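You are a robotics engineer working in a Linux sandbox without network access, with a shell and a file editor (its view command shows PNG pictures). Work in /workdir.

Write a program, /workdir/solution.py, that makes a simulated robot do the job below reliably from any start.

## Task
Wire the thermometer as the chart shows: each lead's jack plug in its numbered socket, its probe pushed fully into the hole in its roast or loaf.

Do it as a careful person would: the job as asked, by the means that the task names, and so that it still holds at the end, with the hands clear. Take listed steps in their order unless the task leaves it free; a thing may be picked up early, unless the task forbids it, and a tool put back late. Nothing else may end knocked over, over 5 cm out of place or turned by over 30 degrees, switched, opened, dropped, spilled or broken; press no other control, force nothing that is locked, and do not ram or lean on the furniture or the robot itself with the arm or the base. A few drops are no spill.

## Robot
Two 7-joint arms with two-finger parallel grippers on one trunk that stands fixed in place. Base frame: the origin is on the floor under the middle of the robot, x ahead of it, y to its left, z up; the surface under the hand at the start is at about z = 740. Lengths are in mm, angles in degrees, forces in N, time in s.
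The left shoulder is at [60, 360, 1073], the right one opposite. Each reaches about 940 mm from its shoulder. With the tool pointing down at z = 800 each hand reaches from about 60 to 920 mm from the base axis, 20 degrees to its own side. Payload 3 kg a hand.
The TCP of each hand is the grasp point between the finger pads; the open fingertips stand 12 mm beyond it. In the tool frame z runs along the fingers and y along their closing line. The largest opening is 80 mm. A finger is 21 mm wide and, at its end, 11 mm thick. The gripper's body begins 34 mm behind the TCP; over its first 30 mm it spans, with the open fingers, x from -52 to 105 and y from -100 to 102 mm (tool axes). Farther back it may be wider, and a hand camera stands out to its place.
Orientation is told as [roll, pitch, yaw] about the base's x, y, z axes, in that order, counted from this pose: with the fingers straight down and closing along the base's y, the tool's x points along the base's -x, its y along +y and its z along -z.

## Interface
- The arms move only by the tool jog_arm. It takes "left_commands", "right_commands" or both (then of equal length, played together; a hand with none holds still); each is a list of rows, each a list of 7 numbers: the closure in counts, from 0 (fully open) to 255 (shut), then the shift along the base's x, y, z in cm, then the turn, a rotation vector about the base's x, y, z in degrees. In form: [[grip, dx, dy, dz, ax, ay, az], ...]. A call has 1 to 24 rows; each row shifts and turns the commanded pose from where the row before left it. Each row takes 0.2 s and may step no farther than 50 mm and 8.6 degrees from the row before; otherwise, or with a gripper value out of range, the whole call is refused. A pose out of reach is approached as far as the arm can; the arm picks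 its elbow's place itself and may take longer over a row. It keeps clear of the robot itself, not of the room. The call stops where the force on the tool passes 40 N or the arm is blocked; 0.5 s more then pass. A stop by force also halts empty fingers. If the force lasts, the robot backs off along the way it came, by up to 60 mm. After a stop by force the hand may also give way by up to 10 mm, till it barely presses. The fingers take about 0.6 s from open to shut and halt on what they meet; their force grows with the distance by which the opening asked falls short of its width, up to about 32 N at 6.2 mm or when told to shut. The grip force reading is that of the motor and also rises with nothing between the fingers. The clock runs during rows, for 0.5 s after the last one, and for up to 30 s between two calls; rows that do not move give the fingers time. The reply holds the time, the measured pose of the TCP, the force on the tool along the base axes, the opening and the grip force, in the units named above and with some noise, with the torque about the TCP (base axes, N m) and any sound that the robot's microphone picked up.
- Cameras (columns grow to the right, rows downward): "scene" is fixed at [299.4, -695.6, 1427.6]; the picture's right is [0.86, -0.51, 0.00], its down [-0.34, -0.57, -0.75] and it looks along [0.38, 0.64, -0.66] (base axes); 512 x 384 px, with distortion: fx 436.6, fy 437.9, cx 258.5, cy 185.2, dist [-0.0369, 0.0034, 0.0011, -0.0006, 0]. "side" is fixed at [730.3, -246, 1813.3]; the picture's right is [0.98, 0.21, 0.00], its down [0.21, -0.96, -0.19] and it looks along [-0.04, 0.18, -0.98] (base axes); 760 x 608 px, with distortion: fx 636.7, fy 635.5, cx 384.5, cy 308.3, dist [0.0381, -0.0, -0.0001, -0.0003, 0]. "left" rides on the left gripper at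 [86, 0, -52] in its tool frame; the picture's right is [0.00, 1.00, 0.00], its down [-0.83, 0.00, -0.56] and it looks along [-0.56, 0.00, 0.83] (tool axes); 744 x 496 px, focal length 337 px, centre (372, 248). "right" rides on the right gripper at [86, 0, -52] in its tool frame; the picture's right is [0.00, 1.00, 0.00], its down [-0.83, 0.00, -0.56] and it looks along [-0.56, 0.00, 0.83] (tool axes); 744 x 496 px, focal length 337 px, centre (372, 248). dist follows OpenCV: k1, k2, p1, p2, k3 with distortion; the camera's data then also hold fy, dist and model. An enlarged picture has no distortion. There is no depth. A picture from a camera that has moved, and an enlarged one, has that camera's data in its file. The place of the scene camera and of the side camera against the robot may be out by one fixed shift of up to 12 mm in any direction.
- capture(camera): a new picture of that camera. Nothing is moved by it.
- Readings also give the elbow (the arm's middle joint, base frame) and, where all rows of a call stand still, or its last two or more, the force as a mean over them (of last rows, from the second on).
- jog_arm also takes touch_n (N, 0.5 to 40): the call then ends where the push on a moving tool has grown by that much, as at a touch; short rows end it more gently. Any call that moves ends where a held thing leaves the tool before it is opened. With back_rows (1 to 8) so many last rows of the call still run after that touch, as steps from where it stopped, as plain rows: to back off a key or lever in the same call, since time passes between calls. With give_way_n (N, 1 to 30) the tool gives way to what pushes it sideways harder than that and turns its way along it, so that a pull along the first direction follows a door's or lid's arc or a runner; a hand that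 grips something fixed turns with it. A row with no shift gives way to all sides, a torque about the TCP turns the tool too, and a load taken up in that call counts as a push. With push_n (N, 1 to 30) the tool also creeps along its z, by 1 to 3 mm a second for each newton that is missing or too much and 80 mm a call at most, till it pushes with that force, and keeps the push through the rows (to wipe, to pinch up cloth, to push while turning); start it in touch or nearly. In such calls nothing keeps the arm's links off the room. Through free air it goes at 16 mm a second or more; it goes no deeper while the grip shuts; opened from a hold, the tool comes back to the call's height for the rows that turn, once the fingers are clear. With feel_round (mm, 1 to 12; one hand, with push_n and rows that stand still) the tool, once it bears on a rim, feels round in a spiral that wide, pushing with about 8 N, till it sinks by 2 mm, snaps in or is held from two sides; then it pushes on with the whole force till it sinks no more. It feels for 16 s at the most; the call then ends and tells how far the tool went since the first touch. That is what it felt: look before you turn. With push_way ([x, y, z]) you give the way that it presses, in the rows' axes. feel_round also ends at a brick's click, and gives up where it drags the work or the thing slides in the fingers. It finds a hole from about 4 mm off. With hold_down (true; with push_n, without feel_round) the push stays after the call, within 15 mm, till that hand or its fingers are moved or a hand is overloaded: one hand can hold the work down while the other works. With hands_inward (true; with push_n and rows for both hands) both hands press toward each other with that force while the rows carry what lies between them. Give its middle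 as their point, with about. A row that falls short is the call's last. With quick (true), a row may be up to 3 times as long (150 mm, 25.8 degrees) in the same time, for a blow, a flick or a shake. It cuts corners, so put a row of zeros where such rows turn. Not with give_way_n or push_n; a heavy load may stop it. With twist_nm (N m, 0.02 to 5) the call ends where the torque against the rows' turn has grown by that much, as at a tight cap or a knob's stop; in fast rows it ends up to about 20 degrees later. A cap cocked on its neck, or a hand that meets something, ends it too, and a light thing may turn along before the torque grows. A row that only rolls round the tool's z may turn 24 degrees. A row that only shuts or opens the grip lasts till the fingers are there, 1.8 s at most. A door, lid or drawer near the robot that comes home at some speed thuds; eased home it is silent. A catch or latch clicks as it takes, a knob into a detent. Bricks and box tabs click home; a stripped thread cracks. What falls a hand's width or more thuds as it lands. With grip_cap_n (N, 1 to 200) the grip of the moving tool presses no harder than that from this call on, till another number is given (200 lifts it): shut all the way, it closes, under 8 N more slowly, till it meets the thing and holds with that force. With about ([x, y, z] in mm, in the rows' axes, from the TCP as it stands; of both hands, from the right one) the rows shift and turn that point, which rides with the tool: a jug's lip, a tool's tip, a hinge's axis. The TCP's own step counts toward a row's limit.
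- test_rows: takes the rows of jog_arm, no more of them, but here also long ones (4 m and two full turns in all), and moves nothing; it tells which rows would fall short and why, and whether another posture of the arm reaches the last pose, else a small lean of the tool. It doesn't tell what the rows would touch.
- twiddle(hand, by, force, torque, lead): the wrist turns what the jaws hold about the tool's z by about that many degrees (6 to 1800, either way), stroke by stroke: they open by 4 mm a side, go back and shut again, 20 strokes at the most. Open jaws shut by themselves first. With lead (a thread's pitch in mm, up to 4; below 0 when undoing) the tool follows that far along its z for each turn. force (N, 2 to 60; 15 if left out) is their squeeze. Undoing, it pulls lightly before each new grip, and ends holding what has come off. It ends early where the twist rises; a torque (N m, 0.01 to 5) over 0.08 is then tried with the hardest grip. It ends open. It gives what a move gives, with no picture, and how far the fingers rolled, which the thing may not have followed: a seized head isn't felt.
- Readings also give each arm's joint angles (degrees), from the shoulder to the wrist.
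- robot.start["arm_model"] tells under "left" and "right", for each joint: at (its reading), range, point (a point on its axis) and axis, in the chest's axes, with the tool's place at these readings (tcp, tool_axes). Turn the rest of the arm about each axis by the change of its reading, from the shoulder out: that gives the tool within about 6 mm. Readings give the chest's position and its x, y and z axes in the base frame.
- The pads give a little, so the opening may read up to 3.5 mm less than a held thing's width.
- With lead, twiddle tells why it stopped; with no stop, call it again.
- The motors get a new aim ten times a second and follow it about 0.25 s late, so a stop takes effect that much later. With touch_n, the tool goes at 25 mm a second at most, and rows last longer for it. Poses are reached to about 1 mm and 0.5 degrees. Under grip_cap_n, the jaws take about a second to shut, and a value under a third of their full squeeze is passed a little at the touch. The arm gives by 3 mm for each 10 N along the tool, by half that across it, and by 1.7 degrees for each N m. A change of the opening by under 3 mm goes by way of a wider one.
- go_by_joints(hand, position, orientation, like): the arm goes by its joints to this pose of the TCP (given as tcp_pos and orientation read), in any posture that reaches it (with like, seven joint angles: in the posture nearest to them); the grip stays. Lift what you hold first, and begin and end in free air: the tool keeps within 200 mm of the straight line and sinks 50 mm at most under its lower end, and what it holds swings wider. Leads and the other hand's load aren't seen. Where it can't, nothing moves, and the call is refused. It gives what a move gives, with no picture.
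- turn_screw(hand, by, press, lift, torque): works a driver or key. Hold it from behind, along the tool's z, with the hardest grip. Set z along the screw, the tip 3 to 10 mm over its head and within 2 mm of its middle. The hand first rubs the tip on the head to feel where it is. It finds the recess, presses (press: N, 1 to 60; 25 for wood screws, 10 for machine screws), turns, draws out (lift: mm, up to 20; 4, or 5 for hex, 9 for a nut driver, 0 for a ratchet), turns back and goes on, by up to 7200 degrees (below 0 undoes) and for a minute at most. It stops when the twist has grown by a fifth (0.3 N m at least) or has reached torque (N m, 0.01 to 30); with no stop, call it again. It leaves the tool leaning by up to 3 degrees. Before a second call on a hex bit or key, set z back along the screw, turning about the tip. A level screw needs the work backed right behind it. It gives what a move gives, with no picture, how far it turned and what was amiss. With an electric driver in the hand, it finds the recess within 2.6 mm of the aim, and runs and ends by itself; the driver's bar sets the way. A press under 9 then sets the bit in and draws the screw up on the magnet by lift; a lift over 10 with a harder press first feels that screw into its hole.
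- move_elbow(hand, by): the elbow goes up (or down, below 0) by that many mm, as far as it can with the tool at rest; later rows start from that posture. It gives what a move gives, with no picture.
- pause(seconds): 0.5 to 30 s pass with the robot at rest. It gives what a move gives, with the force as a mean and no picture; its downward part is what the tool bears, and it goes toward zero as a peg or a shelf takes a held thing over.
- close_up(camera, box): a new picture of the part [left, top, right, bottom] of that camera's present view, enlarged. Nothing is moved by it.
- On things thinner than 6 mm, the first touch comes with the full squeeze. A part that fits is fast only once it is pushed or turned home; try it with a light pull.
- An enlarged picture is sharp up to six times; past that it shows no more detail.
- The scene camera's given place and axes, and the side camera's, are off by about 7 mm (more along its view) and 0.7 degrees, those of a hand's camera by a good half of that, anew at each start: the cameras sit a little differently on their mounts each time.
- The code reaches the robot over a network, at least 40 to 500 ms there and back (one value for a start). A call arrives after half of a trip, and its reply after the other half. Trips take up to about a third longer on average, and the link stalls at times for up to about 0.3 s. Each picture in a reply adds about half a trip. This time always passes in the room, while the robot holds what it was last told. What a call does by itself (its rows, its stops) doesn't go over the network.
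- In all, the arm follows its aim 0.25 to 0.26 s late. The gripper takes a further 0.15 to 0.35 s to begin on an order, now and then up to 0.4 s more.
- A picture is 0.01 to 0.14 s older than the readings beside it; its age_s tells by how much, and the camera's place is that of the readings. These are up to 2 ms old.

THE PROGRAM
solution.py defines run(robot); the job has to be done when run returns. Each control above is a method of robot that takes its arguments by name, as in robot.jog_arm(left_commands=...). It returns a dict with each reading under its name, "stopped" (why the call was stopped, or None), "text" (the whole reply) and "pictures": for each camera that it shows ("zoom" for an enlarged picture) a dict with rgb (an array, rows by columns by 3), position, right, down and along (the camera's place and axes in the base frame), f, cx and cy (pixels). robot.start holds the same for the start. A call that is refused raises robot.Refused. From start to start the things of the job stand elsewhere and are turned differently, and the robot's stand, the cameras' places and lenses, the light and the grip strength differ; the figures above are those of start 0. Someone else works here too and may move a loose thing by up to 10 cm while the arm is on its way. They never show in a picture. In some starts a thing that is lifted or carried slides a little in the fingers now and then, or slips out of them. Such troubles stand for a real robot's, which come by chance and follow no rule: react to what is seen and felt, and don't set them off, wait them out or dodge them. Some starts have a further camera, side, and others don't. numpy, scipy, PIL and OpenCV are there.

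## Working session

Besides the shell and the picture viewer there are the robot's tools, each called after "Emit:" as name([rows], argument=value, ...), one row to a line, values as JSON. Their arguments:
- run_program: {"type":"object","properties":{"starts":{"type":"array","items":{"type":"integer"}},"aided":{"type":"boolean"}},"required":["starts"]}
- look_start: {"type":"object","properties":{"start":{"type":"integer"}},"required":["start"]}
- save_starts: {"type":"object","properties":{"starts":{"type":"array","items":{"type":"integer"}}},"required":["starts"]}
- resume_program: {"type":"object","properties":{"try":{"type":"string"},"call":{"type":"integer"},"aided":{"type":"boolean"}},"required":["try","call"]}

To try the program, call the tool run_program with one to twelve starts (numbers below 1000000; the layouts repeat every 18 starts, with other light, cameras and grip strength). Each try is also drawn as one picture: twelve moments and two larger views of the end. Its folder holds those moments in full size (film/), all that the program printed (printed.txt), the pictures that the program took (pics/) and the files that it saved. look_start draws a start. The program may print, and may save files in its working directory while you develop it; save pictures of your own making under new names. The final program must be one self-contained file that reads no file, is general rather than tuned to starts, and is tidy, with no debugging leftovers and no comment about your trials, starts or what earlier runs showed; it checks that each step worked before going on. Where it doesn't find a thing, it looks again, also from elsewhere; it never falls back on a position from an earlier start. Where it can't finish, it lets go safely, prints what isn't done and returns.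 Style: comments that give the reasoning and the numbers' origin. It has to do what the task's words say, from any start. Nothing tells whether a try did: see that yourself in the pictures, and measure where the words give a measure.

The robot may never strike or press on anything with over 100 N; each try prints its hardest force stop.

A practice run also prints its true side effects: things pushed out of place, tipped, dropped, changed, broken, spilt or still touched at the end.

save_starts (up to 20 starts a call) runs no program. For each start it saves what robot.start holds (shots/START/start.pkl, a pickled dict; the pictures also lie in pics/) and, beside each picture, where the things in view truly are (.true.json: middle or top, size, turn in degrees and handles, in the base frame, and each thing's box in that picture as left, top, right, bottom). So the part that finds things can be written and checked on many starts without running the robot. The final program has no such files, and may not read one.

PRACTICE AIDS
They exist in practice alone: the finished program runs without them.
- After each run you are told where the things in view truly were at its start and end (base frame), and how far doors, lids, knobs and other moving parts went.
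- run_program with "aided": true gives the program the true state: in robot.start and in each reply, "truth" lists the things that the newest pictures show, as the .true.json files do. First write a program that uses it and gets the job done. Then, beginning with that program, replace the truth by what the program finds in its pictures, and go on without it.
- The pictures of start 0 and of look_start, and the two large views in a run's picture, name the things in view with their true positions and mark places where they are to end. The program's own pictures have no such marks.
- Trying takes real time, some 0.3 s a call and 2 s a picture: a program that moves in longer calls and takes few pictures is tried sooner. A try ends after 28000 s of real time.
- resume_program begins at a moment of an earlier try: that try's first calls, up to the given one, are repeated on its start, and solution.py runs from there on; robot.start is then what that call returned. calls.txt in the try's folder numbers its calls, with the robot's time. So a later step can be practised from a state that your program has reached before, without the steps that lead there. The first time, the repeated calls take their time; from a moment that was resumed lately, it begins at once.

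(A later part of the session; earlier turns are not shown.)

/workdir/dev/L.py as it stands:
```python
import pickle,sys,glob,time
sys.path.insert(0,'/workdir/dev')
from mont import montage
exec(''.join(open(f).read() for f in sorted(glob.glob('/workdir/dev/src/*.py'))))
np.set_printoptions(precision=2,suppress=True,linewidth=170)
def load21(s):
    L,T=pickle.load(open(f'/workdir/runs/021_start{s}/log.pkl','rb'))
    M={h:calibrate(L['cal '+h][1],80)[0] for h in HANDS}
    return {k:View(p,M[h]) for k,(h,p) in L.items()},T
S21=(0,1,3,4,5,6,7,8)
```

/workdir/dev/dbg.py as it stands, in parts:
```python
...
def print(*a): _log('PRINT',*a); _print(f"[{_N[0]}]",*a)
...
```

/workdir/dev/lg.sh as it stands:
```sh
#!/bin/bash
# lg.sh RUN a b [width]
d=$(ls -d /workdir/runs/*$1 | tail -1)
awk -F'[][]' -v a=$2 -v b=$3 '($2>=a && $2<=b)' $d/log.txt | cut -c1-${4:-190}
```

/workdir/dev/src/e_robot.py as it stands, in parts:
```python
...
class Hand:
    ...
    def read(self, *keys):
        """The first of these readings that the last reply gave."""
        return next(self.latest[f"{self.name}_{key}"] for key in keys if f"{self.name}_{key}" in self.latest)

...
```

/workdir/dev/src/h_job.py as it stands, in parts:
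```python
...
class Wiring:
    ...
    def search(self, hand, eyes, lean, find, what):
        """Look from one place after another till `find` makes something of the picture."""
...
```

```bash
cd /workdir && dev/lg.sh 032_start61 37 66 150 | grep -v 'park\|>force\|grip_='; echo; dev/lg.sh 032_start61 150 215 150 | grep -v 'park\|>force\|grip_=\|circ' | head -70
```

```text
[37] LOOSE blue plug [608 372] 95 c0; blue probe [649 -167] -87 c0; yellow plug [544 -212] -62 c0; yellow probe [591 231] 55 c0; green plug [684 -158]
[37] CHOOSE blue plug
[37] STEP seat blue plug [608 371.7 746 ] 95 -
[38] test []
[39] grasp>come_down l 15 g 194 [-33.8 72.2 -100.4] [30 -28 92] -> [606.6 363.2 899.9] [0 -25 95] F [-0.3 0.9 0.2] w 19.0 T [606 374 746] 90
[40] come_down><genexpr> l 24 g 194 [2.3 -1.5 -99.9] [0 0 0] touch=6 -> [609 359.5 800 ] [0 -25 95] F [0.2 -0.1 0.1] w 19.0 T [606 374 746] 90
[41] fit blue plug [607.8 370.1 747.3] yaw 94.9 up -1.3 q 0.78 tool [13.8 2.1 53.1] lean 26.4 err [-1 -1.5 1.3] 90
[42] _seat2>grasp l 11 g 194 [-2.3 -0.1 -32.2] [0 0 0] touch=6 -> [608.5 360.7 769.5] [0 -25 95] F [-0 -0.1 0.1] w 19.0 T [606 374 746] 90
[43] fit blue plug [606.2 373.9 744.8] yaw 94.7 up 0.9 q 0.78 tool [-2.3 0.7 26.5] lean 24.3 err [2.9 -0.1 -1.1] 90
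[44] _seat2>grasp l 3 g 194 [-1.1 3.3 1.2] [0 0 0] touch=6 -> [605.7 363.8 770.7] [0 -25 95] F [0.1 0.1 0.1] w 19.0 T [606 374 746] 90
[45] fit blue plug [606.6 376.2 743.4] yaw 94.8 up 1.4 q 0.89 tool [0.1 0.3 26.9] lean 23.8 err [5.1 -0.7 -2.5] 90
[46] close_at>touch_down l 24 g 194 [0 0 -14.2] touch=3 -> [606.6 363.4 755.7] [0 -25 95] F [-0.3 -0.3 0.4] w 19.0 T [606 374 746] 90
[47] close_at>touch_down l 11 g 194 [0 0 -6.5] touch=3 -> [605.6 363.6 755 ] [0 -25 95] F [0.2 0.1 0.6] w 19.0 row 4 changed by as much as was asked; 
[48] close_at>open_to l 2 g 255 [0 0 0] -> [605.6 363.6 755 ] [0 -25 95] F [-0 0.1 0.1] w 10.7 T [605 375 746] 90
[49] _seat2>carry l 5 g 255 [0 0 60] touch=8 -> [608.3 362.8 816.9] [0 -25 95] F [0.6 -0.3 -0.5] w 10.7 T [607 374 806] 90
[50] fit blue plug [606.5 374.6 804 ] yaw 94.5 up 0.8 q 0.84 tool [-6 -0.1 13.7] lean 24.3 err [3.7 0.5 -2 ] 90
[51] _seat2>carry l 1 g 255 [-2.7 0.8 -1.9] touch=8 -> [605.4 364.5 813.3] [0 -25 95] F [-0.1 -0.1 -0.7] w 10.7 T [604 375 805] 90
[52] _seat2>carry l 17 g 255 [2.4 -263.5 1.7] [22 25 -92] touch=8 -> [606.5 101 815.9] [32 -21 -12] F [0 -0.6 -0.3] w 10.7 T [616 106 807] 89
[53] _seat2>carry l 7 g 255 [88.3 -0.1 -24 ] [0 0 0] touch=8 -> [695.3 100.9 790.4] [32 -21 -13] F [0.7 0.1 -0.4] w 10.7 T [706 106 782] 89
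[55] fit blue plug [706.4 106.6 780.9] yaw 0.4 up -0.6 q 0.90 tool [-4.2 0 12.5] lean 24.9 err [3.4 0.6 -1.1] 89
[55] circ [763.9 105.5 786.7] yaw -0.1 q 0.27 n 13
[56] line_up>sight l 5 g 255 [-3 0 -3] touch=4 -> [694 101.1 787.3] [32 -21 -13] F [-0.1 -0.1 0.3] w 10.7 T [704 106 780] 89
[57] fit blue plug [702 106.4 778.7] yaw 0.4 up -0.6 q 0.91 tool [-4 0 12.3] lean 25.0 err [1 0.4 -1.4] 89
[57] circ [764 104.7 784.1] yaw -0.1 q 0.13 n 7
[58] line_up>sight l 5 g 255 [-3 0 -3] touch=4 -> [690 103 784.3] [32 -21 -13] F [-0.1 -0 -0.4] w 10.7 T [701 107 777] 89
[59] fit blue plug [699.1 107.9 775.7] yaw 0.5 up -0.3 q 0.96 tool [-4.4 0.1 12.6] lean 24.8 err [1.1 0.9 -1.3] 89
[59] circ [763.9 103.8 782.3] yaw -0.1 q 0.24 n 15
[60] line_up>sight l 5 g 255 [-3 0 -3] touch=4 -> [687.5 101.4 781.9] [32 -21 -13] F [0 -0.1 -0.3] w 10.7 T [698 106 774] 89
[61] _seat2 l 1 g 255 [0 0 0] touch=12 -> [687.5 101.4 782 ] [32 -21 -13] F [-0.2 -0.2 -0.2] w 10.7 T [698 106 774] 89
[62] put_back>carry l 1 g 255 [7.3 -0.5 9.9] touch=8 -> [693.9 101.7 793 ] [32 -21 -13] F [0 -0.4 -0.2] w 10.7 T [705 106 785] 89
[63] put_back>carry l 7 g 255 [-86.1 -0.7 22 ] touch=8 -> [608.1 100 813 ] [32 -21 -13] F [-0.1 0.3 0 ] w 10.7 T [617 105 805] 89
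[64] put_back>carry l 17 g 255 [-2.5 263.6 2 ] [-22 -25 92] touch=8 -> [602.9 363.3 815.2] [0 -25 95] F [0.6 -0.4 -0.2] w 10.7 T [602 375 806] 90
[65] put_back>carry l 1 g 255 [2.7 0.3 -0.2] touch=8 -> [606.5 363.1 815.4] [0 -25 95] F [0.5 -0.5 0.1] w 10.7 T [606 375 806] 90
[66] put_back>set_down l 15 g 255 [0 0 -58.4] touch=4 -> [606.8 364 757.2] [0 -25 95] F [-0.6 -0.6 -0.6] w 10.7 T [606 375 748] 90
[66] PRINT blue plug: its place is not where it was seen

[150] fit blue plug [704 69 783.1] yaw -0.1 up 1.0 q 0.71 tool [-7.6 0.4 6.9] lean 38.3 err [1 -0 2.2] 84
[150] off [31.7 -1.8 4.7] twist [-0.3 1 -0.2]
[151] put_in>line_up l 11 g 255 [17.6 -1.9 0.2] touch=4 -> [711.1 67.2 783 ] [13 -38 -10] F [-0.2 0.2 -0.3] w 11.6 T [724 67 781] 84
[152] fit blue plug [723.4 66.7 781.9] yaw -0.5 up 0.9 q 0.71 tool [-8.1 0.3 7.3] lean 38.3 err [2.4 -0.3 0.9] 84
[153] line_up>sight l 5 g 255 [-3 0 -3] touch=4 -> [709.6 67 780.3] [13 -38 -10] F [-0.1 0.2 -0.2] w 11.6 T [721 66 779] 84
[154] fit blue plug [720 67.4 781.2] yaw -0.4 up 1.1 q 0.73 tool [-7.9 0.3 7.2] lean 38.1 err [2 1.4 2.2] 84
[154] off [15.8 0.8 6.9] twist [-0.2 1.1 0.2]
[155] put_in>line_up l 7 g 255 [8.8 0.8 2.4] touch=4 -> [718.2 67.2 785 ] [13 -38 -10] F [-0.2 0.2 -0.4] w 11.6 T [730 67 782] 84
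[156] fit blue plug [728.4 67.6 783.2] yaw -0.2 up 1.0 q 0.69 tool [-8 0.3 7.2] lean 38.2 err [1.4 0.6 1.2] 84
[156] fit blue plug [728.4 67.6 783.2] yaw -0.2 up 1.0 q 0.67 tool [-8.1 0.3 7.3] lean 38.2 err [1.4 0.6 1.2] 84
[156] fit blue plug [726.1 67.6 780.7] yaw -0.8 up -9.2 q 0.59 tool [-4.7 -0.2 7.7] lean 48.1 err [-0.9 0.6 -1.8] 84
[156] fit blue plug [728.5 67.6 783.2] yaw -0.1 up 1.0 q 0.68 tool [-8.1 0.4 7.3] lean 38.2 err [1.5 0.6 1.2] 84
[156] fit blue plug [728.1 67.6 783.2] yaw -0.2 up 0.9 q 0.73 tool [-7.8 0.4 7.1] lean 38.2 err [1.1 0.6 1.2] 84
[157] line_up>sight l 5 g 255 [-3 0 -3] touch=4 -> [714 67.7 780.2] [13 -38 -10] F [0.1 -0 -0.2] w 11.6 T [726 68 778] 84
[158] fit blue plug [725 67.8 780.6] yaw -0.8 up 0.9 q 0.63 tool [-7.4 0.3 6.7] lean 38.2 err [2.1 -0.2 2.6] 84
[158] fit blue plug [724.8 67.8 780.6] yaw -0.7 up 0.9 q 0.68 tool [-7.2 0.3 6.6] lean 38.2 err [1.8 -0.2 2.6] 84
[158] fit blue plug [723.5 67.9 777.9] yaw -0.8 up -9.7 q 0.56 tool [-4.5 -0.2 7.8] lean 48.6 err [0.4 -0.2 -0.6] 84
[158] fit blue plug [725.9 67.8 780.6] yaw -0.5 up 1.0 q 0.75 tool [-8.1 0.3 7.2] lean 38.2 err [2.9 -0.2 2.6] 84
[158] off [9.9 -0.5 7.2] twist [-0.2 1 0.3]
[159] put_in>line_up l 4 g 255 [2.9 -0.5 2.7] touch=4 -> [717.7 66.1 783.8] [13 -38 -10] F [0.1 -0.1 -0.2] w 11.6 T [730 67 781] 84
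[160] fit blue plug [727.4 66.4 781.1] yaw -0.2 up 1.1 q 0.73 tool [-7.6 0.3 6.9] lean 38.0 err [0.4 -0.6 0.2] 84
[161] line_up>sight l 5 g 255 [-3 0 -3] touch=4 -> [715.3 66.5 781.5] [13 -38 -10] F [0.1 -0.2 -0.2] w 11.6 T [727 66 778] 84
[162] fit blue plug [725.5 66.2 779 ] yaw -0.6 up 0.9 q 0.72 tool [-7.4 0.3 6.7] lean 38.2 err [1.5 0.2 1.1] 84
[162] off [10.3 0.8 7.5] twist [-0.3 0.9 0.4]
[163] put_in>line_up l 5 g 255 [3.4 0.8 3 ] touch=4 -> [717.6 66.9 783.9] [13 -38 -10] F [0.3 0.1 0.1] w 11.6 T [729 67 781] 84
[164] fit blue plug [727.2 67.4 782.6] yaw -0.1 up 1.0 q 0.65 tool [-8.1 0.3 7.3] lean 38.2 err [1.2 0.4 1.7] 84
[164] fit blue plug [727.1 67.4 782.6] yaw -0.1 up 1.1 q 0.63 tool [-8 0.3 7.2] lean 38.1 err [1.1 0.4 1.7] 84
[164] fit blue plug [725.3 67.2 781 ] yaw -1.4 up -5.6 q 0.62 tool [-5.6 -0.2 7.3] lean 44.4 err [-0.7 0.1 -0.3] 84
[164] fit blue plug [727.3 67.4 782.6] yaw 0.0 up 1.1 q 0.68 tool [-8.1 0.3 7.3] lean 38.2 err [1.3 0.4 1.7] 84
[164] fit blue plug [726.6 67.4 782.6] yaw -0.2 up 1.0 q 0.76 tool [-7.6 0.3 6.9] lean 38.1 err [0.6 0.4 1.7] 84
[164] off [9.3 -1.1 -1.8] twist [-0.2 1 0 ]
[165] put_in>line_up l 6 g 255 [2.2 -1.2 -6.3] touch=4 -> [720 65.7 778.4] [13 -38 -10] F [0.1 -0 0.1] w 11.6 T [732 67 775] 84
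[166] fit blue plug [731.1 66.8 775.4] yaw -0.6 up 1.0 q 0.72 tool [-7.7 0.3 7 ] lean 38.2 err [2.1 -0.2 0.5] 84
[166] off [4.8 0.6 10.2] twist [-0.3 1 0.3]
[167] put_in>line_up l 6 g 255 [-2.2 0.6 5.7] touch=4 -> [718.3 68 782.5] [13 -38 -10] F [0.3 0 0.3] w 11.6 T [730 68 780] 84
[168] fit blue plug [729.3 67.3 780.1] yaw -0.1 up 1.1 q 0.71 tool [-7.8 0.3 7 ] lean 38.1 err [2.3 -0.7 0.2] 84
[169] line_up>sight l 5 g 255 [-3 0 -3] touch=4 -> [716 67.2 779.9] [13 -38 -10] F [-0.1 -0.1 0.1] w 11.6 T [727 68 778] 84
[170] fit blue plug [724.5 67.6 779.1] yaw -0.8 up 0.9 q 0.69 tool [-7.2 0.2 6.6] lean 38.2 err [0.5 -0.4 1.2] 84
[170] fit blue plug [724.7 67.6 779.1] yaw -0.6 up 1.0 q 0.66 tool [-7.3 0.3 6.7] lean 38.2 err [0.7 -0.4 1.2] 84
[170] fit blue plug [723.6 67.6 777.8] yaw -1.0 up -4.5 q 0.58 tool [-5.7 -0 7 ] lean 43.6 err [-0.4 -0.5 -0.5] 84
[170] fit blue plug [725.1 67.6 779.1] yaw -0.6 up 1.0 q 0.73 tool [-7.7 0.3 7 ] lean 38.2 err [1.2 -0.4 1.2] 84
[170] off [10.8 -0.5 7.8] twist [-0.3 1 0.4]
[171] put_in>line_up l 5 g 255 [3.8 -0.5 3.3] touch=4 -> [718.9 66.5 784 ] [13 -38 -10] F [0.5 0 -0.4] w 11.6 T [731 67 781] 84
[172] fit blue plug [729.2 66.8 782.6] yaw -0.2 up 1.0 q 0.62 tool [-8.2 0.4 7.3] lean 38.2 err [1.2 -0.2 1.6] 84
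[172] fit blue plug [729.2 66.8 782.6] yaw -0.2 up 1.0 q 0.62 tool [-8.2 0.4 7.3] lean 38.3 err [1.2 -0.2 1.6] 84
[172] fit blue plug [727.2 66.6 780.3] yaw -1.3 up -7.9 q 0.55 tool [-5.2 -0.3 7.8] lean 46.8 err [-0.8 -0.5 -1.1] 84
[172] fit blue plug [729.2 66.8 782.6] yaw -0.0 up 1.0 q 0.69 tool [-8.2 0.4 7.3] lean 38.2 err [1.2 -0.2 1.6] 84
[172] fit blue plug [728.9 66.8 782.6] yaw -0.1 up 1.0 q 0.65 tool [-7.9 0.4 7.1] lean 38.3 err [0.9 -0.2 1.6] 84
[172] fit blue plug [727.3 65 786.3] yaw 5.0 up -19.7 q 0.25 tool [-9.3 -0.8 3 ] lean 59.5 err [-1 -1.7 4.3] 84
[172] fit blue plug [724.8 66.2 785.3] yaw -3.4 up 14.5 q 0.49 tool [-6.6 0.2 2.4] lean 24.4 err [-3.2 -1.2 5.1] 84
[172] fit blue plug [731.1 65.2 783.9] yaw 3.1 up -8.7 q 0.22 tool [-10.7 -0.9 7.3] lean 48.4 err [3 -1.8 2.4] 84
[172] fit blue plug [726.6 66.2 784.6] yaw -3.1 up 10.8 q 0.55 tool [-7.5 0.1 4 ] lean 28.1 err [-1.4 -1 4.2] 84
[173] line_up>sight l 5 g 255 [-3 0 -3] touch=4 -> [715.7 66.9 779.9] [13 -38 -10] F [0.1 0.6 -0.2] w 11.6 T [727 67 778] 84
[174] fit blue plug [724.9 68.1 779.5] yaw -0.6 up 1.1 q 0.70 tool [-7.8 0.2 7.1] lean 38.1 err [0.9 1 1.5] 84
[174] fit blue plug [725.2 68.1 779.5] yaw -0.5 up 1.1 q 0.69 tool [-8 0.2 7.2] lean 38.2 err [1.2 1 1.5] 84
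[174] fit blue plug [722.7 68.2 776.9] yaw -0.5 up -9.1 q 0.52 tool [-4.5 -0.1 7.6] lean 48.2 err [-1.3 1.2 -1.5] 84
[174] fit blue plug [726.6 68 779.5] yaw -0.1 up 1.2 q 0.66 tool [-9.1 0.2 8.1] lean 38.1 err [2.6 1 1.6] 84
[174] fit blue plug [724.3 68.1 779.4] yaw -0.7 up 1.2 q 0.68 tool [-7.3 0.2 6.7] lean 38.0 err [0.3 1 1.5] 84
[174] fit blue plug [722.6 66.6 783.2] yaw 4.0 up -18.3 q 0.20 tool [-8.4 -0.6 2.6] lean 58.0 err [-1.6 -0.1 4.2] 84
[174] fit blue plug [723.2 67.6 781.2] yaw -3.3 up 9.0 q 0.63 tool [-7.5 -0 4.6] lean 29.9 err [-0.9 0.3 3.7] 84
[174] fit blue plug [726.6 68 779.5] yaw -0.2 up 1.2 q 0.65 tool [-9.1 0.2 8.1] lean 38.1 err [2.6 1 1.6] 84
[174] fit blue plug [723.2 67.9 781.3] yaw -1.8 up 9.5 q 0.64 tool [-7.6 0.4 4.6] lean 29.6 err [-0.8 0.8 3.8] 84
[174] off [11 0.1 7.4] twist [-0.3 1.1 0.3]
[175] put_in>line_up l 5 g 255 [4 0.1 2.9] touch=4 -> [718.7 65.8 783.8] [13 -38 -10] F [0.1 0.4 -0.1] w 11.6 T [731 66 780] 84
[176] fit blue plug [728.7 66.7 780.9] yaw -0.3 up 1.1 q 0.60 tool [-7.9 0.4 7.1] lean 38.2 err [0.7 0.7 0.9] 84
[176] fit blue plug [728.7 66.7 780.9] yaw -0.3 up 1.1 q 0.60 tool [-7.9 0.4 7.1] lean 38.2 err [0.7 0.7 0.9] 84
[176] fit blue plug [727.4 66.6 779.4] yaw -1.0 up -4.6 q 0.55 tool [-6 -0 7.4] lean 43.7 err [-0.7 0.5 -0.8] 84
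[176] fit blue plug [728.9 66.7 780.9] yaw -0.1 up 1.1 q 0.70 tool [-8.1 0.4 7.3] lean 38.2 err [0.9 0.7 0.9] 84
[177] line_up>sight l 5 g 255 [-3 0 -3] touch=4 -> [716.1 67.4 779 ] [13 -38 -10] F [0 0 -0] w 11.6 T [729 67 777] 84
[178] fit blue plug [727.2 66.8 778.4] yaw -0.4 up 1.0 q 0.70 tool [-7.9 0.2 7.1] lean 38.2 err [1.2 0.7 1.5] 84
```

```bash
cd /workdir && python3 - <<'E'
import re
L=open('/workdir/runs/032_start61/log.txt').read().split('\n')
best=None;k=0
for l in L:
    if not l: continue
    n=int(l[1:l.index(']')])
    if 'STEP' in l: k=0; print(l[:70])
    if 'PRINT' in l or 'BESIDE' in l: print('   ',l[:80])
    if 'open_to' in l and 'g 255' in l: print('    closed',re.search(r'-> (\[[^\]]*\])',l)[1],re.search(r' w \S+',l)[0]); k=1
    m=re.search(r'fit .* q (\S+) tool (\[[^\]]*\]) lean (\S+) err \[([^\]]*)\] (\d+)',l)
    if m and k:
        if best is None or float(m[1])>best[0]: best=(float(m[1]),m[2],m[3],m[5],n)
    elif best:
        if k<3: print('    held',best)
        k+=1; best=None
E
python3 dev/ortho.py 032_start61 2,3,4,7,8,9,10,12,13,14,15,16,17,18,19,20 >/dev/null
```

```text
    [12] PRINT FAKE sockets (0, 38)
[16] STEP move yellow probe cost 0.0 r 7.3 [537.8 383.7 752.5] [537.8 
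    closed [535.3 383.8 751.6]  w 12.7
[37] STEP seat blue plug [608 371.7 746 ] 95 -
    closed [605.6 363.6 755 ]  w 10.7
    held (0.84, '[-6 -0.1 13.7]', '24.3', '90', 50)
    held (0.9, '[-4.2 0 12.5]', '24.9', '89', 55)
    [66] PRINT blue plug: its place is not where it was seen
[80] STEP seat yellow plug [547.2 -211.8 745.9] -61 -
    closed [539.3 -202.7 754.2]  w 11.3
    held (0.88, '[-7.6 0 13.7]', '24.7', '89', 91)
    held (0.94, '[-6.4 -0.1 13.1]', '25.2', '89', 96)
[135] STEP seat blue plug [609.8 373.7 745.6] 92 -
    closed [607.9 363.7 755.8]  w 11.5
    held (0.51, '[-8.9 0.1 8.1]', '39.5', '69', 145)
    held (0.71, '[-7.6 0.4 6.9]', '38.3', '84', 150)
    [230] PRINT blue plug: the pin did not find the socket
[244] STEP rake red plug [685.6 253.2 755 ] yaw -0 73
[257] STEP move blue probe cost 1.0 r 1.9 [649.2 -83.7 752.5] [649.2 -
    closed [646.9 -83 752.9]  w 1.5
[279] STEP move blue probe cost 0.0 r 7.3 [594.6 -80.1 752.5] [594.6 -
    closed [594.1 -81.3 752.2]  w 13.3
[300] STEP seat red plug [605.1 289 746.4] 97 -
    closed [604 280.8 758.7]  w 11.4
    held (0.74, '[-4.4 -0.2 17.5]', '27.3', '90', 313)
    held (0.77, '[-3 -0.7 15.5]', '24.3', '92', 318)
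[369] STEP rake green plug [698.3 -122.5 755 ] yaw -0 67
[382] STEP seat green plug [620.5 -156.1 745.5] -103 -
    closed [619.7 -148.5 759.6]  w 10.9
    held (0.89, '[-3.2 0 15.9]', '24.8', '90', 395)
    held (0.88, '[-1.7 -0 14.9]', '25.0', '89', 400)
    [453] PRINT green plug: it did not snap home
[467] STEP move blue probe cost 0.0 r 7.3 [536.7 -73.3 752.5] [536.7 -
    closed [536.9 -72.2 752.2]  w 12.5
[486] STEP rake blue plug [710.3 3.9 755 ] yaw 5 77
[498] STEP seat green plug [611.5 -149.6 745.9] -69 -
    [505] BESIDE
    closed [605.7 -144.8 760.6]  w 11.3
    held (0.37, '[-3.3 -0.4 6.8]', '27.6', '69', 510)
    [512] PRINT green plug: it can't be made out in the fingers
[532] STEP move blue plug cost 2.0 r 1.9 [601.2 -6.1 752.5] [570 20.4 
    closed [607.1 -10.7 754.9]  w 1.8
[557] STEP seat blue plug [608 99.9 746 ] -23 -
    closed [598.6 104.2 756.1]  w 11.2
    held (0.81, '[-3.6 0.2 10 ]', '40.5', '80', 569)
    held (0.7, '[-5.2 -0.4 9.2]', '33.1', '95', 574)
    [591] PRINT blue plug: its place is not where it was seen
[605] STEP seat green plug [612.4 -149.7 746 ] -54 -
    [611] BESIDE
    closed [603.9 -145.4 757.4]  w 11.5
    held (0.42, '[-9.5 -0 9.8]', '36.0', '69', 616)
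    [618] PRINT green plug: it can't be made out in the fingers
[632] STEP seat blue plug [606.5 101.3 746.4] -14 -
    closed [596.7 104.1 754.9]  w 10.7
    held (0.89, '[-8.4 -0.1 13 ]', '24.2', '89', 642)
    held (0.87, '[-7.6 -0 12.5]', '24.6', '89', 647)
[698] STEP seat green plug [611.6 -152 746 ] -47 -
    closed [601.7 -148.1 756.4]  w 11.4
    held (0.65, '[-10.5 0.1 8.1]', '34.8', '70', 710)
    held (0.64, '[-10.1 0.4 7.7]', '34.3', '79', 715)
    [726] PRINT green plug: its place is not where it was seen
[740] STEP seat green plug [617 -156.9 745.9] -43 -
    [746] PRINT green plug: it is not where it was seen
[759] STEP seat green plug [617.1 -156.8 745.8] -42 -
    closed [607.4 -154.5 755.8]  w 11.1
    held (0.45, '[-9.9 -0.4 7.9]', '35.4', '70', 770)
    held (0.74, '[-7 -0.3 6 ]', '35.0', '80', 775)
    [786] PRINT green plug: its place is not where it was seen
[800] STEP seat green plug [621.5 -163 745.8] -46 -
    closed [612.2 -159.2 755.4]  w 10.9
    held (0.49, '[-2.8 0.1 3.7]', '34.3', '71', 813)
    held (0.65, '[-5.3 -0.1 8.3]', '44.6', '80', 818)
    [829] PRINT green plug: its place is not where it was seen
[843] STEP seat green plug [628.8 -163.6 745.8] -58 -
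    closed [621.3 -158.3 754.4]  w 11.5
    held (0.52, '[-6.8 0.5 6.4]', '36.8', '70', 853)
    held (0.71, '[-7.7 0.1 6.7]', '35.4', '82', 858)
    [869] PRINT green plug: its place is not where it was seen
[883] STEP rake green plug [649.7 -139.6 755 ] yaw -0 12
[896] STEP seat green plug [636.8 -174.2 745.7] -60 -
    closed [630.2 -169 755.1]  w 11.2
    held (0.69, '[-8.2 -0.5 6.5]', '34.9', '70', 908)
    held (0.7, '[-6.8 -0.4 5.6]', '34.8', '80', 913)
    [924] PRINT green plug: its place is not where it was seen
[938] STEP rake green plug [661.9 -173.6 755 ] yaw -0 29
[951] STEP seat green plug [628 -180.2 745.8] -83 -
    closed [623.3 -171.8 755.6]  w 10.7
    held (0.85, '[-8.7 -0.2 11.4]', '36.5', '77', 964)
    held (0.79, '[-6.8 -0.3 10.2]', '36.4', '89', 969)
[1061] STEP seat yellow probe [566.4 158.5 747.8] 23 -
    [1061] PRINT FAKE hole (-50, -30)
    closed [552.1 150.9 754.7]  w 13.3
    held (0.94, '[-12.7 0 11.4]', '15.3', '90', 1072)
    held (0.91, '[-13.9 0 12.1]', '15.1', '89', 1077)
    [1127] PRINT yellow probe: it could not be lined up
[1139] STEP seat red probe [584.6 -261 747.3] -89 -
    closed [584.4 -251.6 753.6]  w 13.5
    held (0.66, '[-10.1 -0 10.2]', '14.2', '90', 1151)
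    held (0.94, '[-10.1 -0.1 10.7]', '15.1', '88', 1156)
[1216] STEP seat yellow probe [566.6 155.4 747.1] 24 -
    closed [548.4 147.7 754.6]  w 12.8
    held (0.92, '[-17.6 0 13.7]', '15.0', '90', 1228)
    held (0.91, '[-17.7 -0 13.8]', '14.8', '89', 1233)
[1270] STEP rake green probe [678.3 267.1 755 ] yaw -15 46
[1283] STEP seat green probe [638.7 307.8 747 ] 68 -
    closed [632.1 293.5 753.4]  w 12.4
    held (0.93, '[-15 -0 13.3]', '14.8', '91', 1295)
    held (0.95, '[-15.1 -0.1 13.2]', '14.6', '89', 1300)
[1351] STEP move blue probe cost 0.0 r 7.3 [653.1 -222 752.5] [653.1 -
    closed [651.4 -221.5 752.6]  w 13.3
[1370] STEP seat blue probe [624.5 -169.4 747.6] 84 -
    closed [622.4 -177.4 754.6]  w 13.6
    held (0.83, '[-9 -0.1 10.5]', '15.3', '90', 1384)
    held (0.82, '[-8.7 0.1 10.4]', '15.5', '89', 1389)
    [1426] PRINT All four leads are wired.
```

View /workdir/view/a.png

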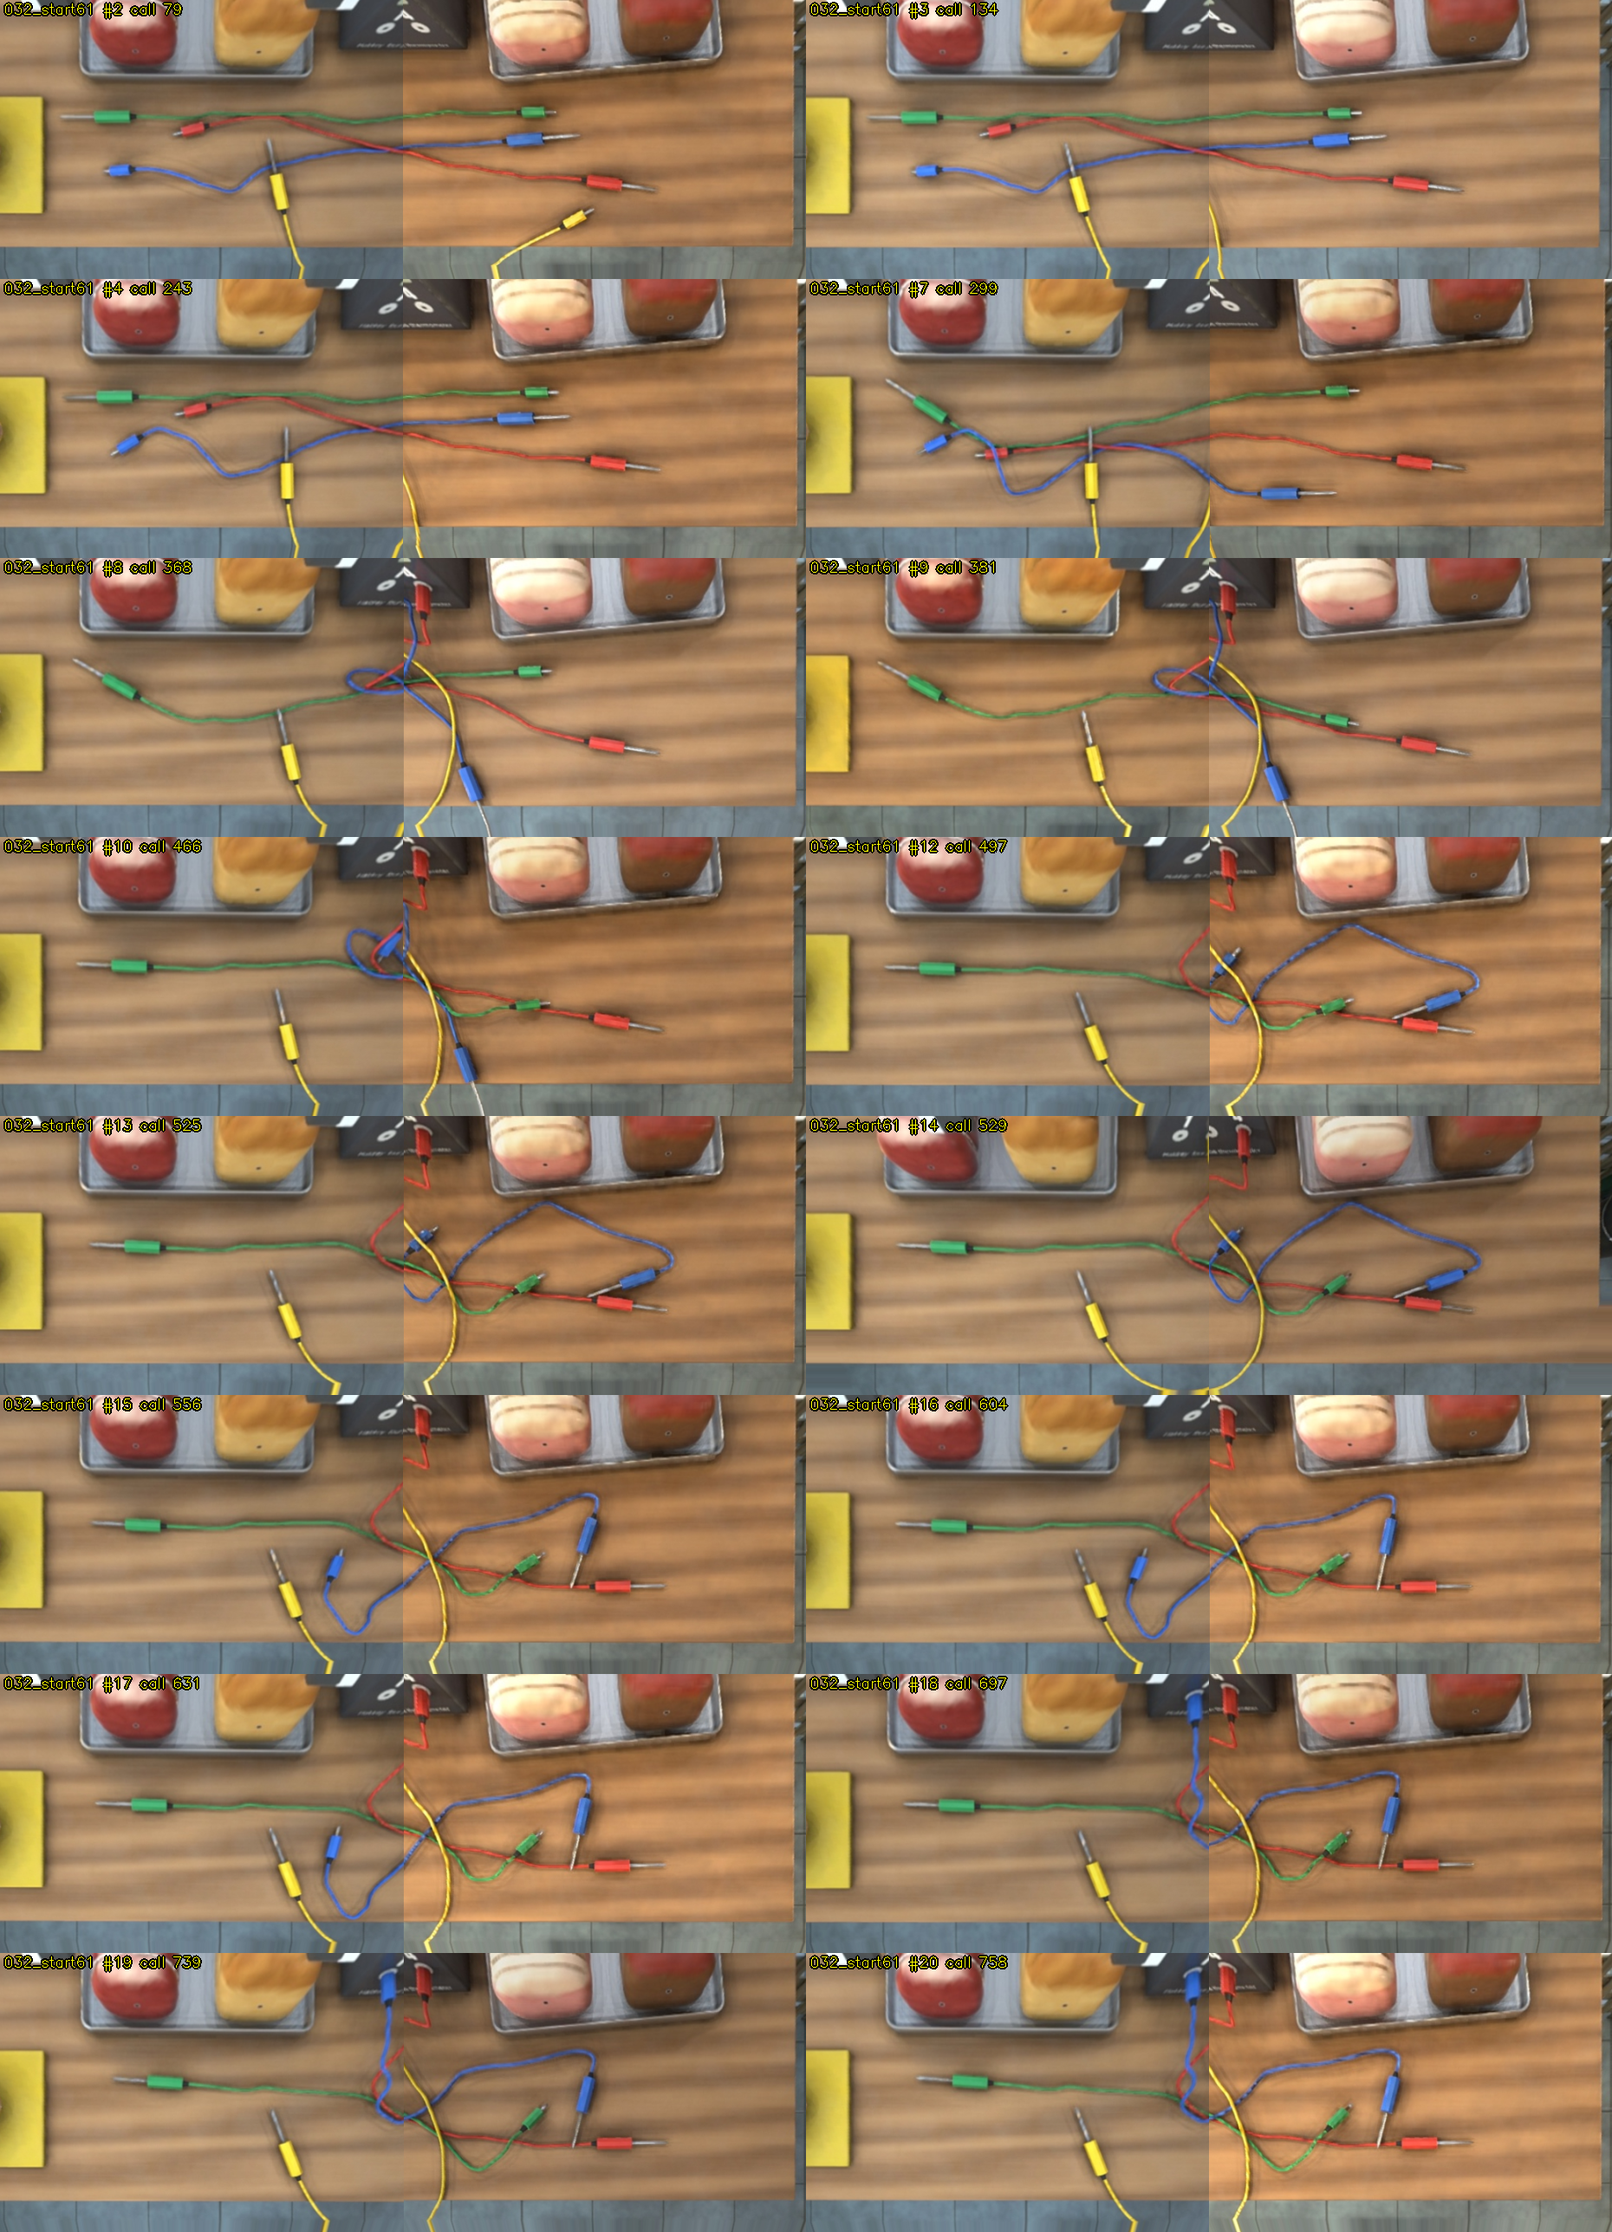

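```bash
cd /workdir && dev/build.sh && wc -l solution.py dev/src/* && cat dev/build.sh && ls runs | tail -30
```

```text
1875 solution.py
  1875 solution.py
   157 dev/src/a_geom.py
    56 dev/src/b_calib.py
   221 dev/src/c_fix.py
   317 dev/src/d_ends.py
   113 dev/src/e_robot.py
   452 dev/src/f_skills.py
   120 dev/src/g_layout.py
   342 dev/src/h_job.py
  3653 total
#!/bin/sh
cd /workdir; cat dev/src/*.py > solution.py; [ "$1" = final ] || cat dev/dbg.py >> solution.py; python3 -m py_compile solution.py && wc -l solution.py
029_start50
029_start51
029_start52
029_start53
030_start39
030_start50
031_start19
031_start37
031_start40
031_start41
031_start45
031_start46
031_start48
031_start55
031_start58
031_start59
031_start63
031_start66
032_start54
032_start56
032_start57
032_start60
032_start61
032_start62
032_start64
032_start65
032_start67
032_start68
032_start69
032_start73
```

```bash
cd /workdir && cat dev/src/a_geom.py dev/src/b_calib.py
```

```text
"""Wire a four-probe thermometer as its chart shows.

For every lead the jack plug goes into its numbered socket, then the probe into the hole of
its roast.  All is seen with the two hand cameras.  Lengths are in mm, angles in degrees,
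forces in N; positions are in the base frame unless a name or comment says otherwise.
"""
import itertools

import cv2
import numpy as np
from scipy.optimize import least_squares, linear_sum_assignment
from scipy.spatial import KDTree
from scipy.spatial.transform import Rotation

TABLE = 740.0                                   # height of the table top, as given
UP = np.array([0.0, 0.0, 1.0])
HANDS = ("left", "right")
SIDE = {"left": 1, "right": -1}

# The hand camera in the tool frame, as given; the columns are right, down and along.
CAMERA_AT = np.array([86.0, 0.0, -52.0])
CAMERA_AXES = np.array([[0, 1, 0], [-0.8272, 0, -0.5619], [-0.5619, 0, 0.8272]]).T
PICTURE, FOCAL = np.array([744.0, 496.0]), 337.0
FINGERS_DOWN = np.diag([-1.0, 1.0, -1.0])       # the tool's axes at orientation [0, 0, 0]


class Trouble(Exception):
    """A step did not work; the caller looks again and tries anew."""


class NotThere(Trouble):
    """An end is not where it was seen from afar."""


class Awkward(Trouble):
    """An end can't be taken the way it lies."""


# ------------------------------------------------------------------------------ geometry

def unit(v):
    return v / np.linalg.norm(v, axis=-1, keepdims=True)


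def turn(vector):
    """Rotation matrix of a rotation vector in degrees."""
    return Rotation.from_rotvec(np.array(vector, float), degrees=True).as_matrix()


def turn_between(a, b):
    """Rotation vector (degrees, base axes) that takes orientation a to b."""
    return Rotation.from_matrix(b @ a.T).as_rotvec(degrees=True)


def frame(yaw, nose_up=0.0, roll=0.0):
    """Axes of a thing whose x points along `yaw` and rises by `nose_up`."""
    return Rotation.from_euler("xyz", [roll, -nose_up, yaw], degrees=True).as_matrix()


def heading(v):
    return np.degrees(np.arctan2(v[1], v[0]))


def wrap(angle):
    return (angle + 180) % 360 - 180


def grid(*values):
    return np.array(list(itertools.product(*values)), float)


def sample(image, uv):
    """Bilinear values of an image at an array of pixel positions."""
    flat = uv.reshape(-1, 2).astype(np.float32)
    count = len(flat)
    flat = np.resize(flat, (-(-count // 256), 256, 2))      # remap wants a 2-D grid
    values = cv2.remap(image, flat, None, cv2.INTER_LINEAR, borderMode=cv2.BORDER_REPLICATE)
    return values.reshape((-1,) + image.shape[2:])[:count].reshape(uv.shape[:-1] + image.shape[2:])


def blur(image, sigma):
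    return cv2.GaussianBlur(image.astype(np.float32), (0, 0), sigma)


class View:
    """A hand camera's picture with the pose of the camera and of its tool.

    `mount` is the camera's error on its mount: a shift in the tool frame and a turn."""

    def __init__(self, picture, mount):
        self.rgb = np.ascontiguousarray(picture["rgb"])
        self.f = float(picture["f"])
        self.centre = np.array([picture["cx"], picture["cy"]]) - 0.5    # as a pixel index
        given = np.column_stack([picture[k] for k in ("right", "down", "along")])
        self.tool = Rotation.from_matrix(given @ CAMERA_AXES.T).as_matrix()
        self.tcp = np.array(picture["position"]) - self.tool @ CAMERA_AT
        self.eye = self.tcp + self.tool @ (CAMERA_AT + mount[:3])
        self.axes = self.tool @ CAMERA_AXES @ turn(mount[3:])

    def project(self, points):
        local = (points - self.eye) @ self.axes
        return self.centre + self.f * local[..., :2] / np.maximum(local[..., 2:], 1.0)

    def ray(self, uv):
        flat = (np.asarray(uv, float) - self.centre) / self.f
        return unit(np.concatenate([flat, np.ones_like(flat[..., :1])], -1) @ self.axes.T)

    def meet(self, uv, point, normal):
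        """Where the rays through `uv` meet a plane."""
        ray = self.ray(uv)
        return self.eye + ray * (((point - self.eye) @ normal) / (ray @ normal))[..., None]

    def scale(self, point):
        """Pixels to the mm at a point."""
        return self.f / ((point - self.eye) @ self.axes[:, 2])

    def shows(self, uv, margin=0):
        size = np.array(self.rgb.shape[1::-1])
        return ((uv >= margin) & (uv <= size - 1 - margin)).all(-1)


def fit_edges(outline, strength, start, spread, reaches):
    """Fit a model's outline to edges in a picture.

    outline(x) gives a function from parameters to the pixels of the outline's points as
    chosen at x, their outward normals in the picture, and a label for each.
    strength(uv, labels) rates the gaps between neighbouring samples along those normals
    as edges.  Each round searches a shorter way (`reaches`, pixels).  `spread` is the
    prior's standard deviation about zero.  Returns the parameters and the share of
    the outline that ended on an edge."""
    x = np.array(start, float)
    for reach in reaches:
        pixels, normals, labels = outline(x)
        if len(normals) < 12:
            return x, 0.0
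        steps = np.arange(-int(reach) - 1, int(reach) + 2.0)
        base = pixels(x)
        edge = strength(base[:, None] + steps[None, :, None] * normals[:, None], labels)
        gaps = steps[1:] - 0.5
        best = 1 + (edge * np.exp(-0.5 * (gaps / reach) ** 2))[:, 1:-1].argmax(1)
        before, peak, after = (edge[np.arange(len(edge)), best + k] for k in (-1, 0, 1))
        vertex = 0.5 * (before - after) / np.minimum(before - 2 * peak + after, -1e-6)
        found = base + (gaps[best] + np.clip(vertex, -0.5, 0.5))[:, None] * normals
        weight = np.clip(peak, 0, 1)
        noise = max(0.7, reach / 5)

        def misses(p):
            return ((pixels(p) - found) * normals).sum(1)

        def residuals(p):
            # A Cauchy loss on the edges alone: clutter must not outvote the prior.
            miss = misses(p) / noise
            robust = np.sign(miss) * np.sqrt(np.log1p(miss ** 2) * weight)
            return np.concatenate([robust, p / spread])

        x = least_squares(residuals, x, x_scale=spread, max_nfev=12).x
    return x, float(np.mean((np.abs(misses(x)) < 1.5 * noise + 0.5) & (peak > 0.4)))


# ------------------------------------------------------------------- the hand's own shape

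# Where a finger's dark pad meets its white link, measured in the hand cameras' pictures:
# two lines in the tool frame, with y counted outward from the pad's face.
PAD_SEAMS = np.array([[[8.0, 9.4, -4.0], [8.0, 9.27, 10.0]],
                      [[-7.0, 7.89, -5.0], [7.0, 7.89, -5.0]]])
# A finger as two convex pieces, the tip and the link that flares out to the hand.
FINGER = [np.array([[x, y, z] for x in (-8.6, 8.6) for y, z in piece]) for piece in (
    [(0, -5.3), (0, 11), (13.6, 11), (14.6, -5.3)],
    [(7.4, -4.6), (15.5, -4.6), (34, -34), (21, -34)])]


def fill_hull(mask, uv):
    cv2.fillConvexPoly(mask, cv2.convexHull(np.clip(uv, -9999, 9999).round().astype(np.int32)), 1)


def finger_mask(view, opening):
    """The pixels that the hand's own fingers cover."""
    mask = np.zeros(view.rgb.shape[:2], np.uint8)
    for piece, side in itertools.product(FINGER, (1, -1)):
        points = (piece + [0, opening / 2, 0]) * [1, side, 1]
        fill_hull(mask, view.project(view.tcp + points @ view.tool.T))
    return mask


def calibrate(picture, opening):
    """The camera's error on its mount, from where the pad seams lie in its picture."""
    grey = blur(np.log(picture["rgb"].mean(2) + 20), 0.8)
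    along = np.linspace(0, 1, 14)[:, None]
    seam = np.concatenate([a + (b - a) * along for a, b in PAD_SEAMS]) + [0, opening / 2, 0]
    points = np.concatenate([seam, seam * [1, -1, 1]])
    outward = np.sign(points * [0, 1, 0])
    centre = np.array([picture["cx"], picture["cy"]]) - 0.5

    def pixels(shift, tilt, points=points):
        local = (points - CAMERA_AT - shift) @ (CAMERA_AXES @ turn(tilt))
        return centre + picture["f"] * local[..., :2] / local[..., 2:]

    # The mount is out by about 2.5 mm across the view and 5 mm along it: first try every
    # shift up to four or five times that.
    across, ahead = np.arange(-10, 10.1, 0.7), np.arange(-25, 25.1, 1.4)
    shifts = np.array(list(itertools.product(across, across, ahead)))[:, None] @ CAMERA_AXES.T
    light, dark = (sample(grey, pixels(shifts, np.zeros(3), (points + s * outward)[::2]))
                   for s in (0.8, -0.8))
    shift = shifts[np.clip(light - dark, -1, 1).sum(1).argmax(), 0]

    def outline(x):
        lines = pixels(x[:3], x[3:]).reshape(4, -1, 2)
        normals = np.repeat(unit(lines[:, -1] - lines[:, 0])[:, ::-1] * [1, -1], len(along), 0)
        normals *= np.sign(normals[:, :1]) * outward[:, 1:2]
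        return lambda p: pixels(p[:3], p[3:]), normals, None

    return fit_edges(outline, lambda uv, _: np.diff(sample(grey, uv)) / 0.08,
                     np.r_[shift, 0, 0, 0], np.array([5, 5, 5, 0.2, 0.2, 0.2]), (5, 3, 2))
```

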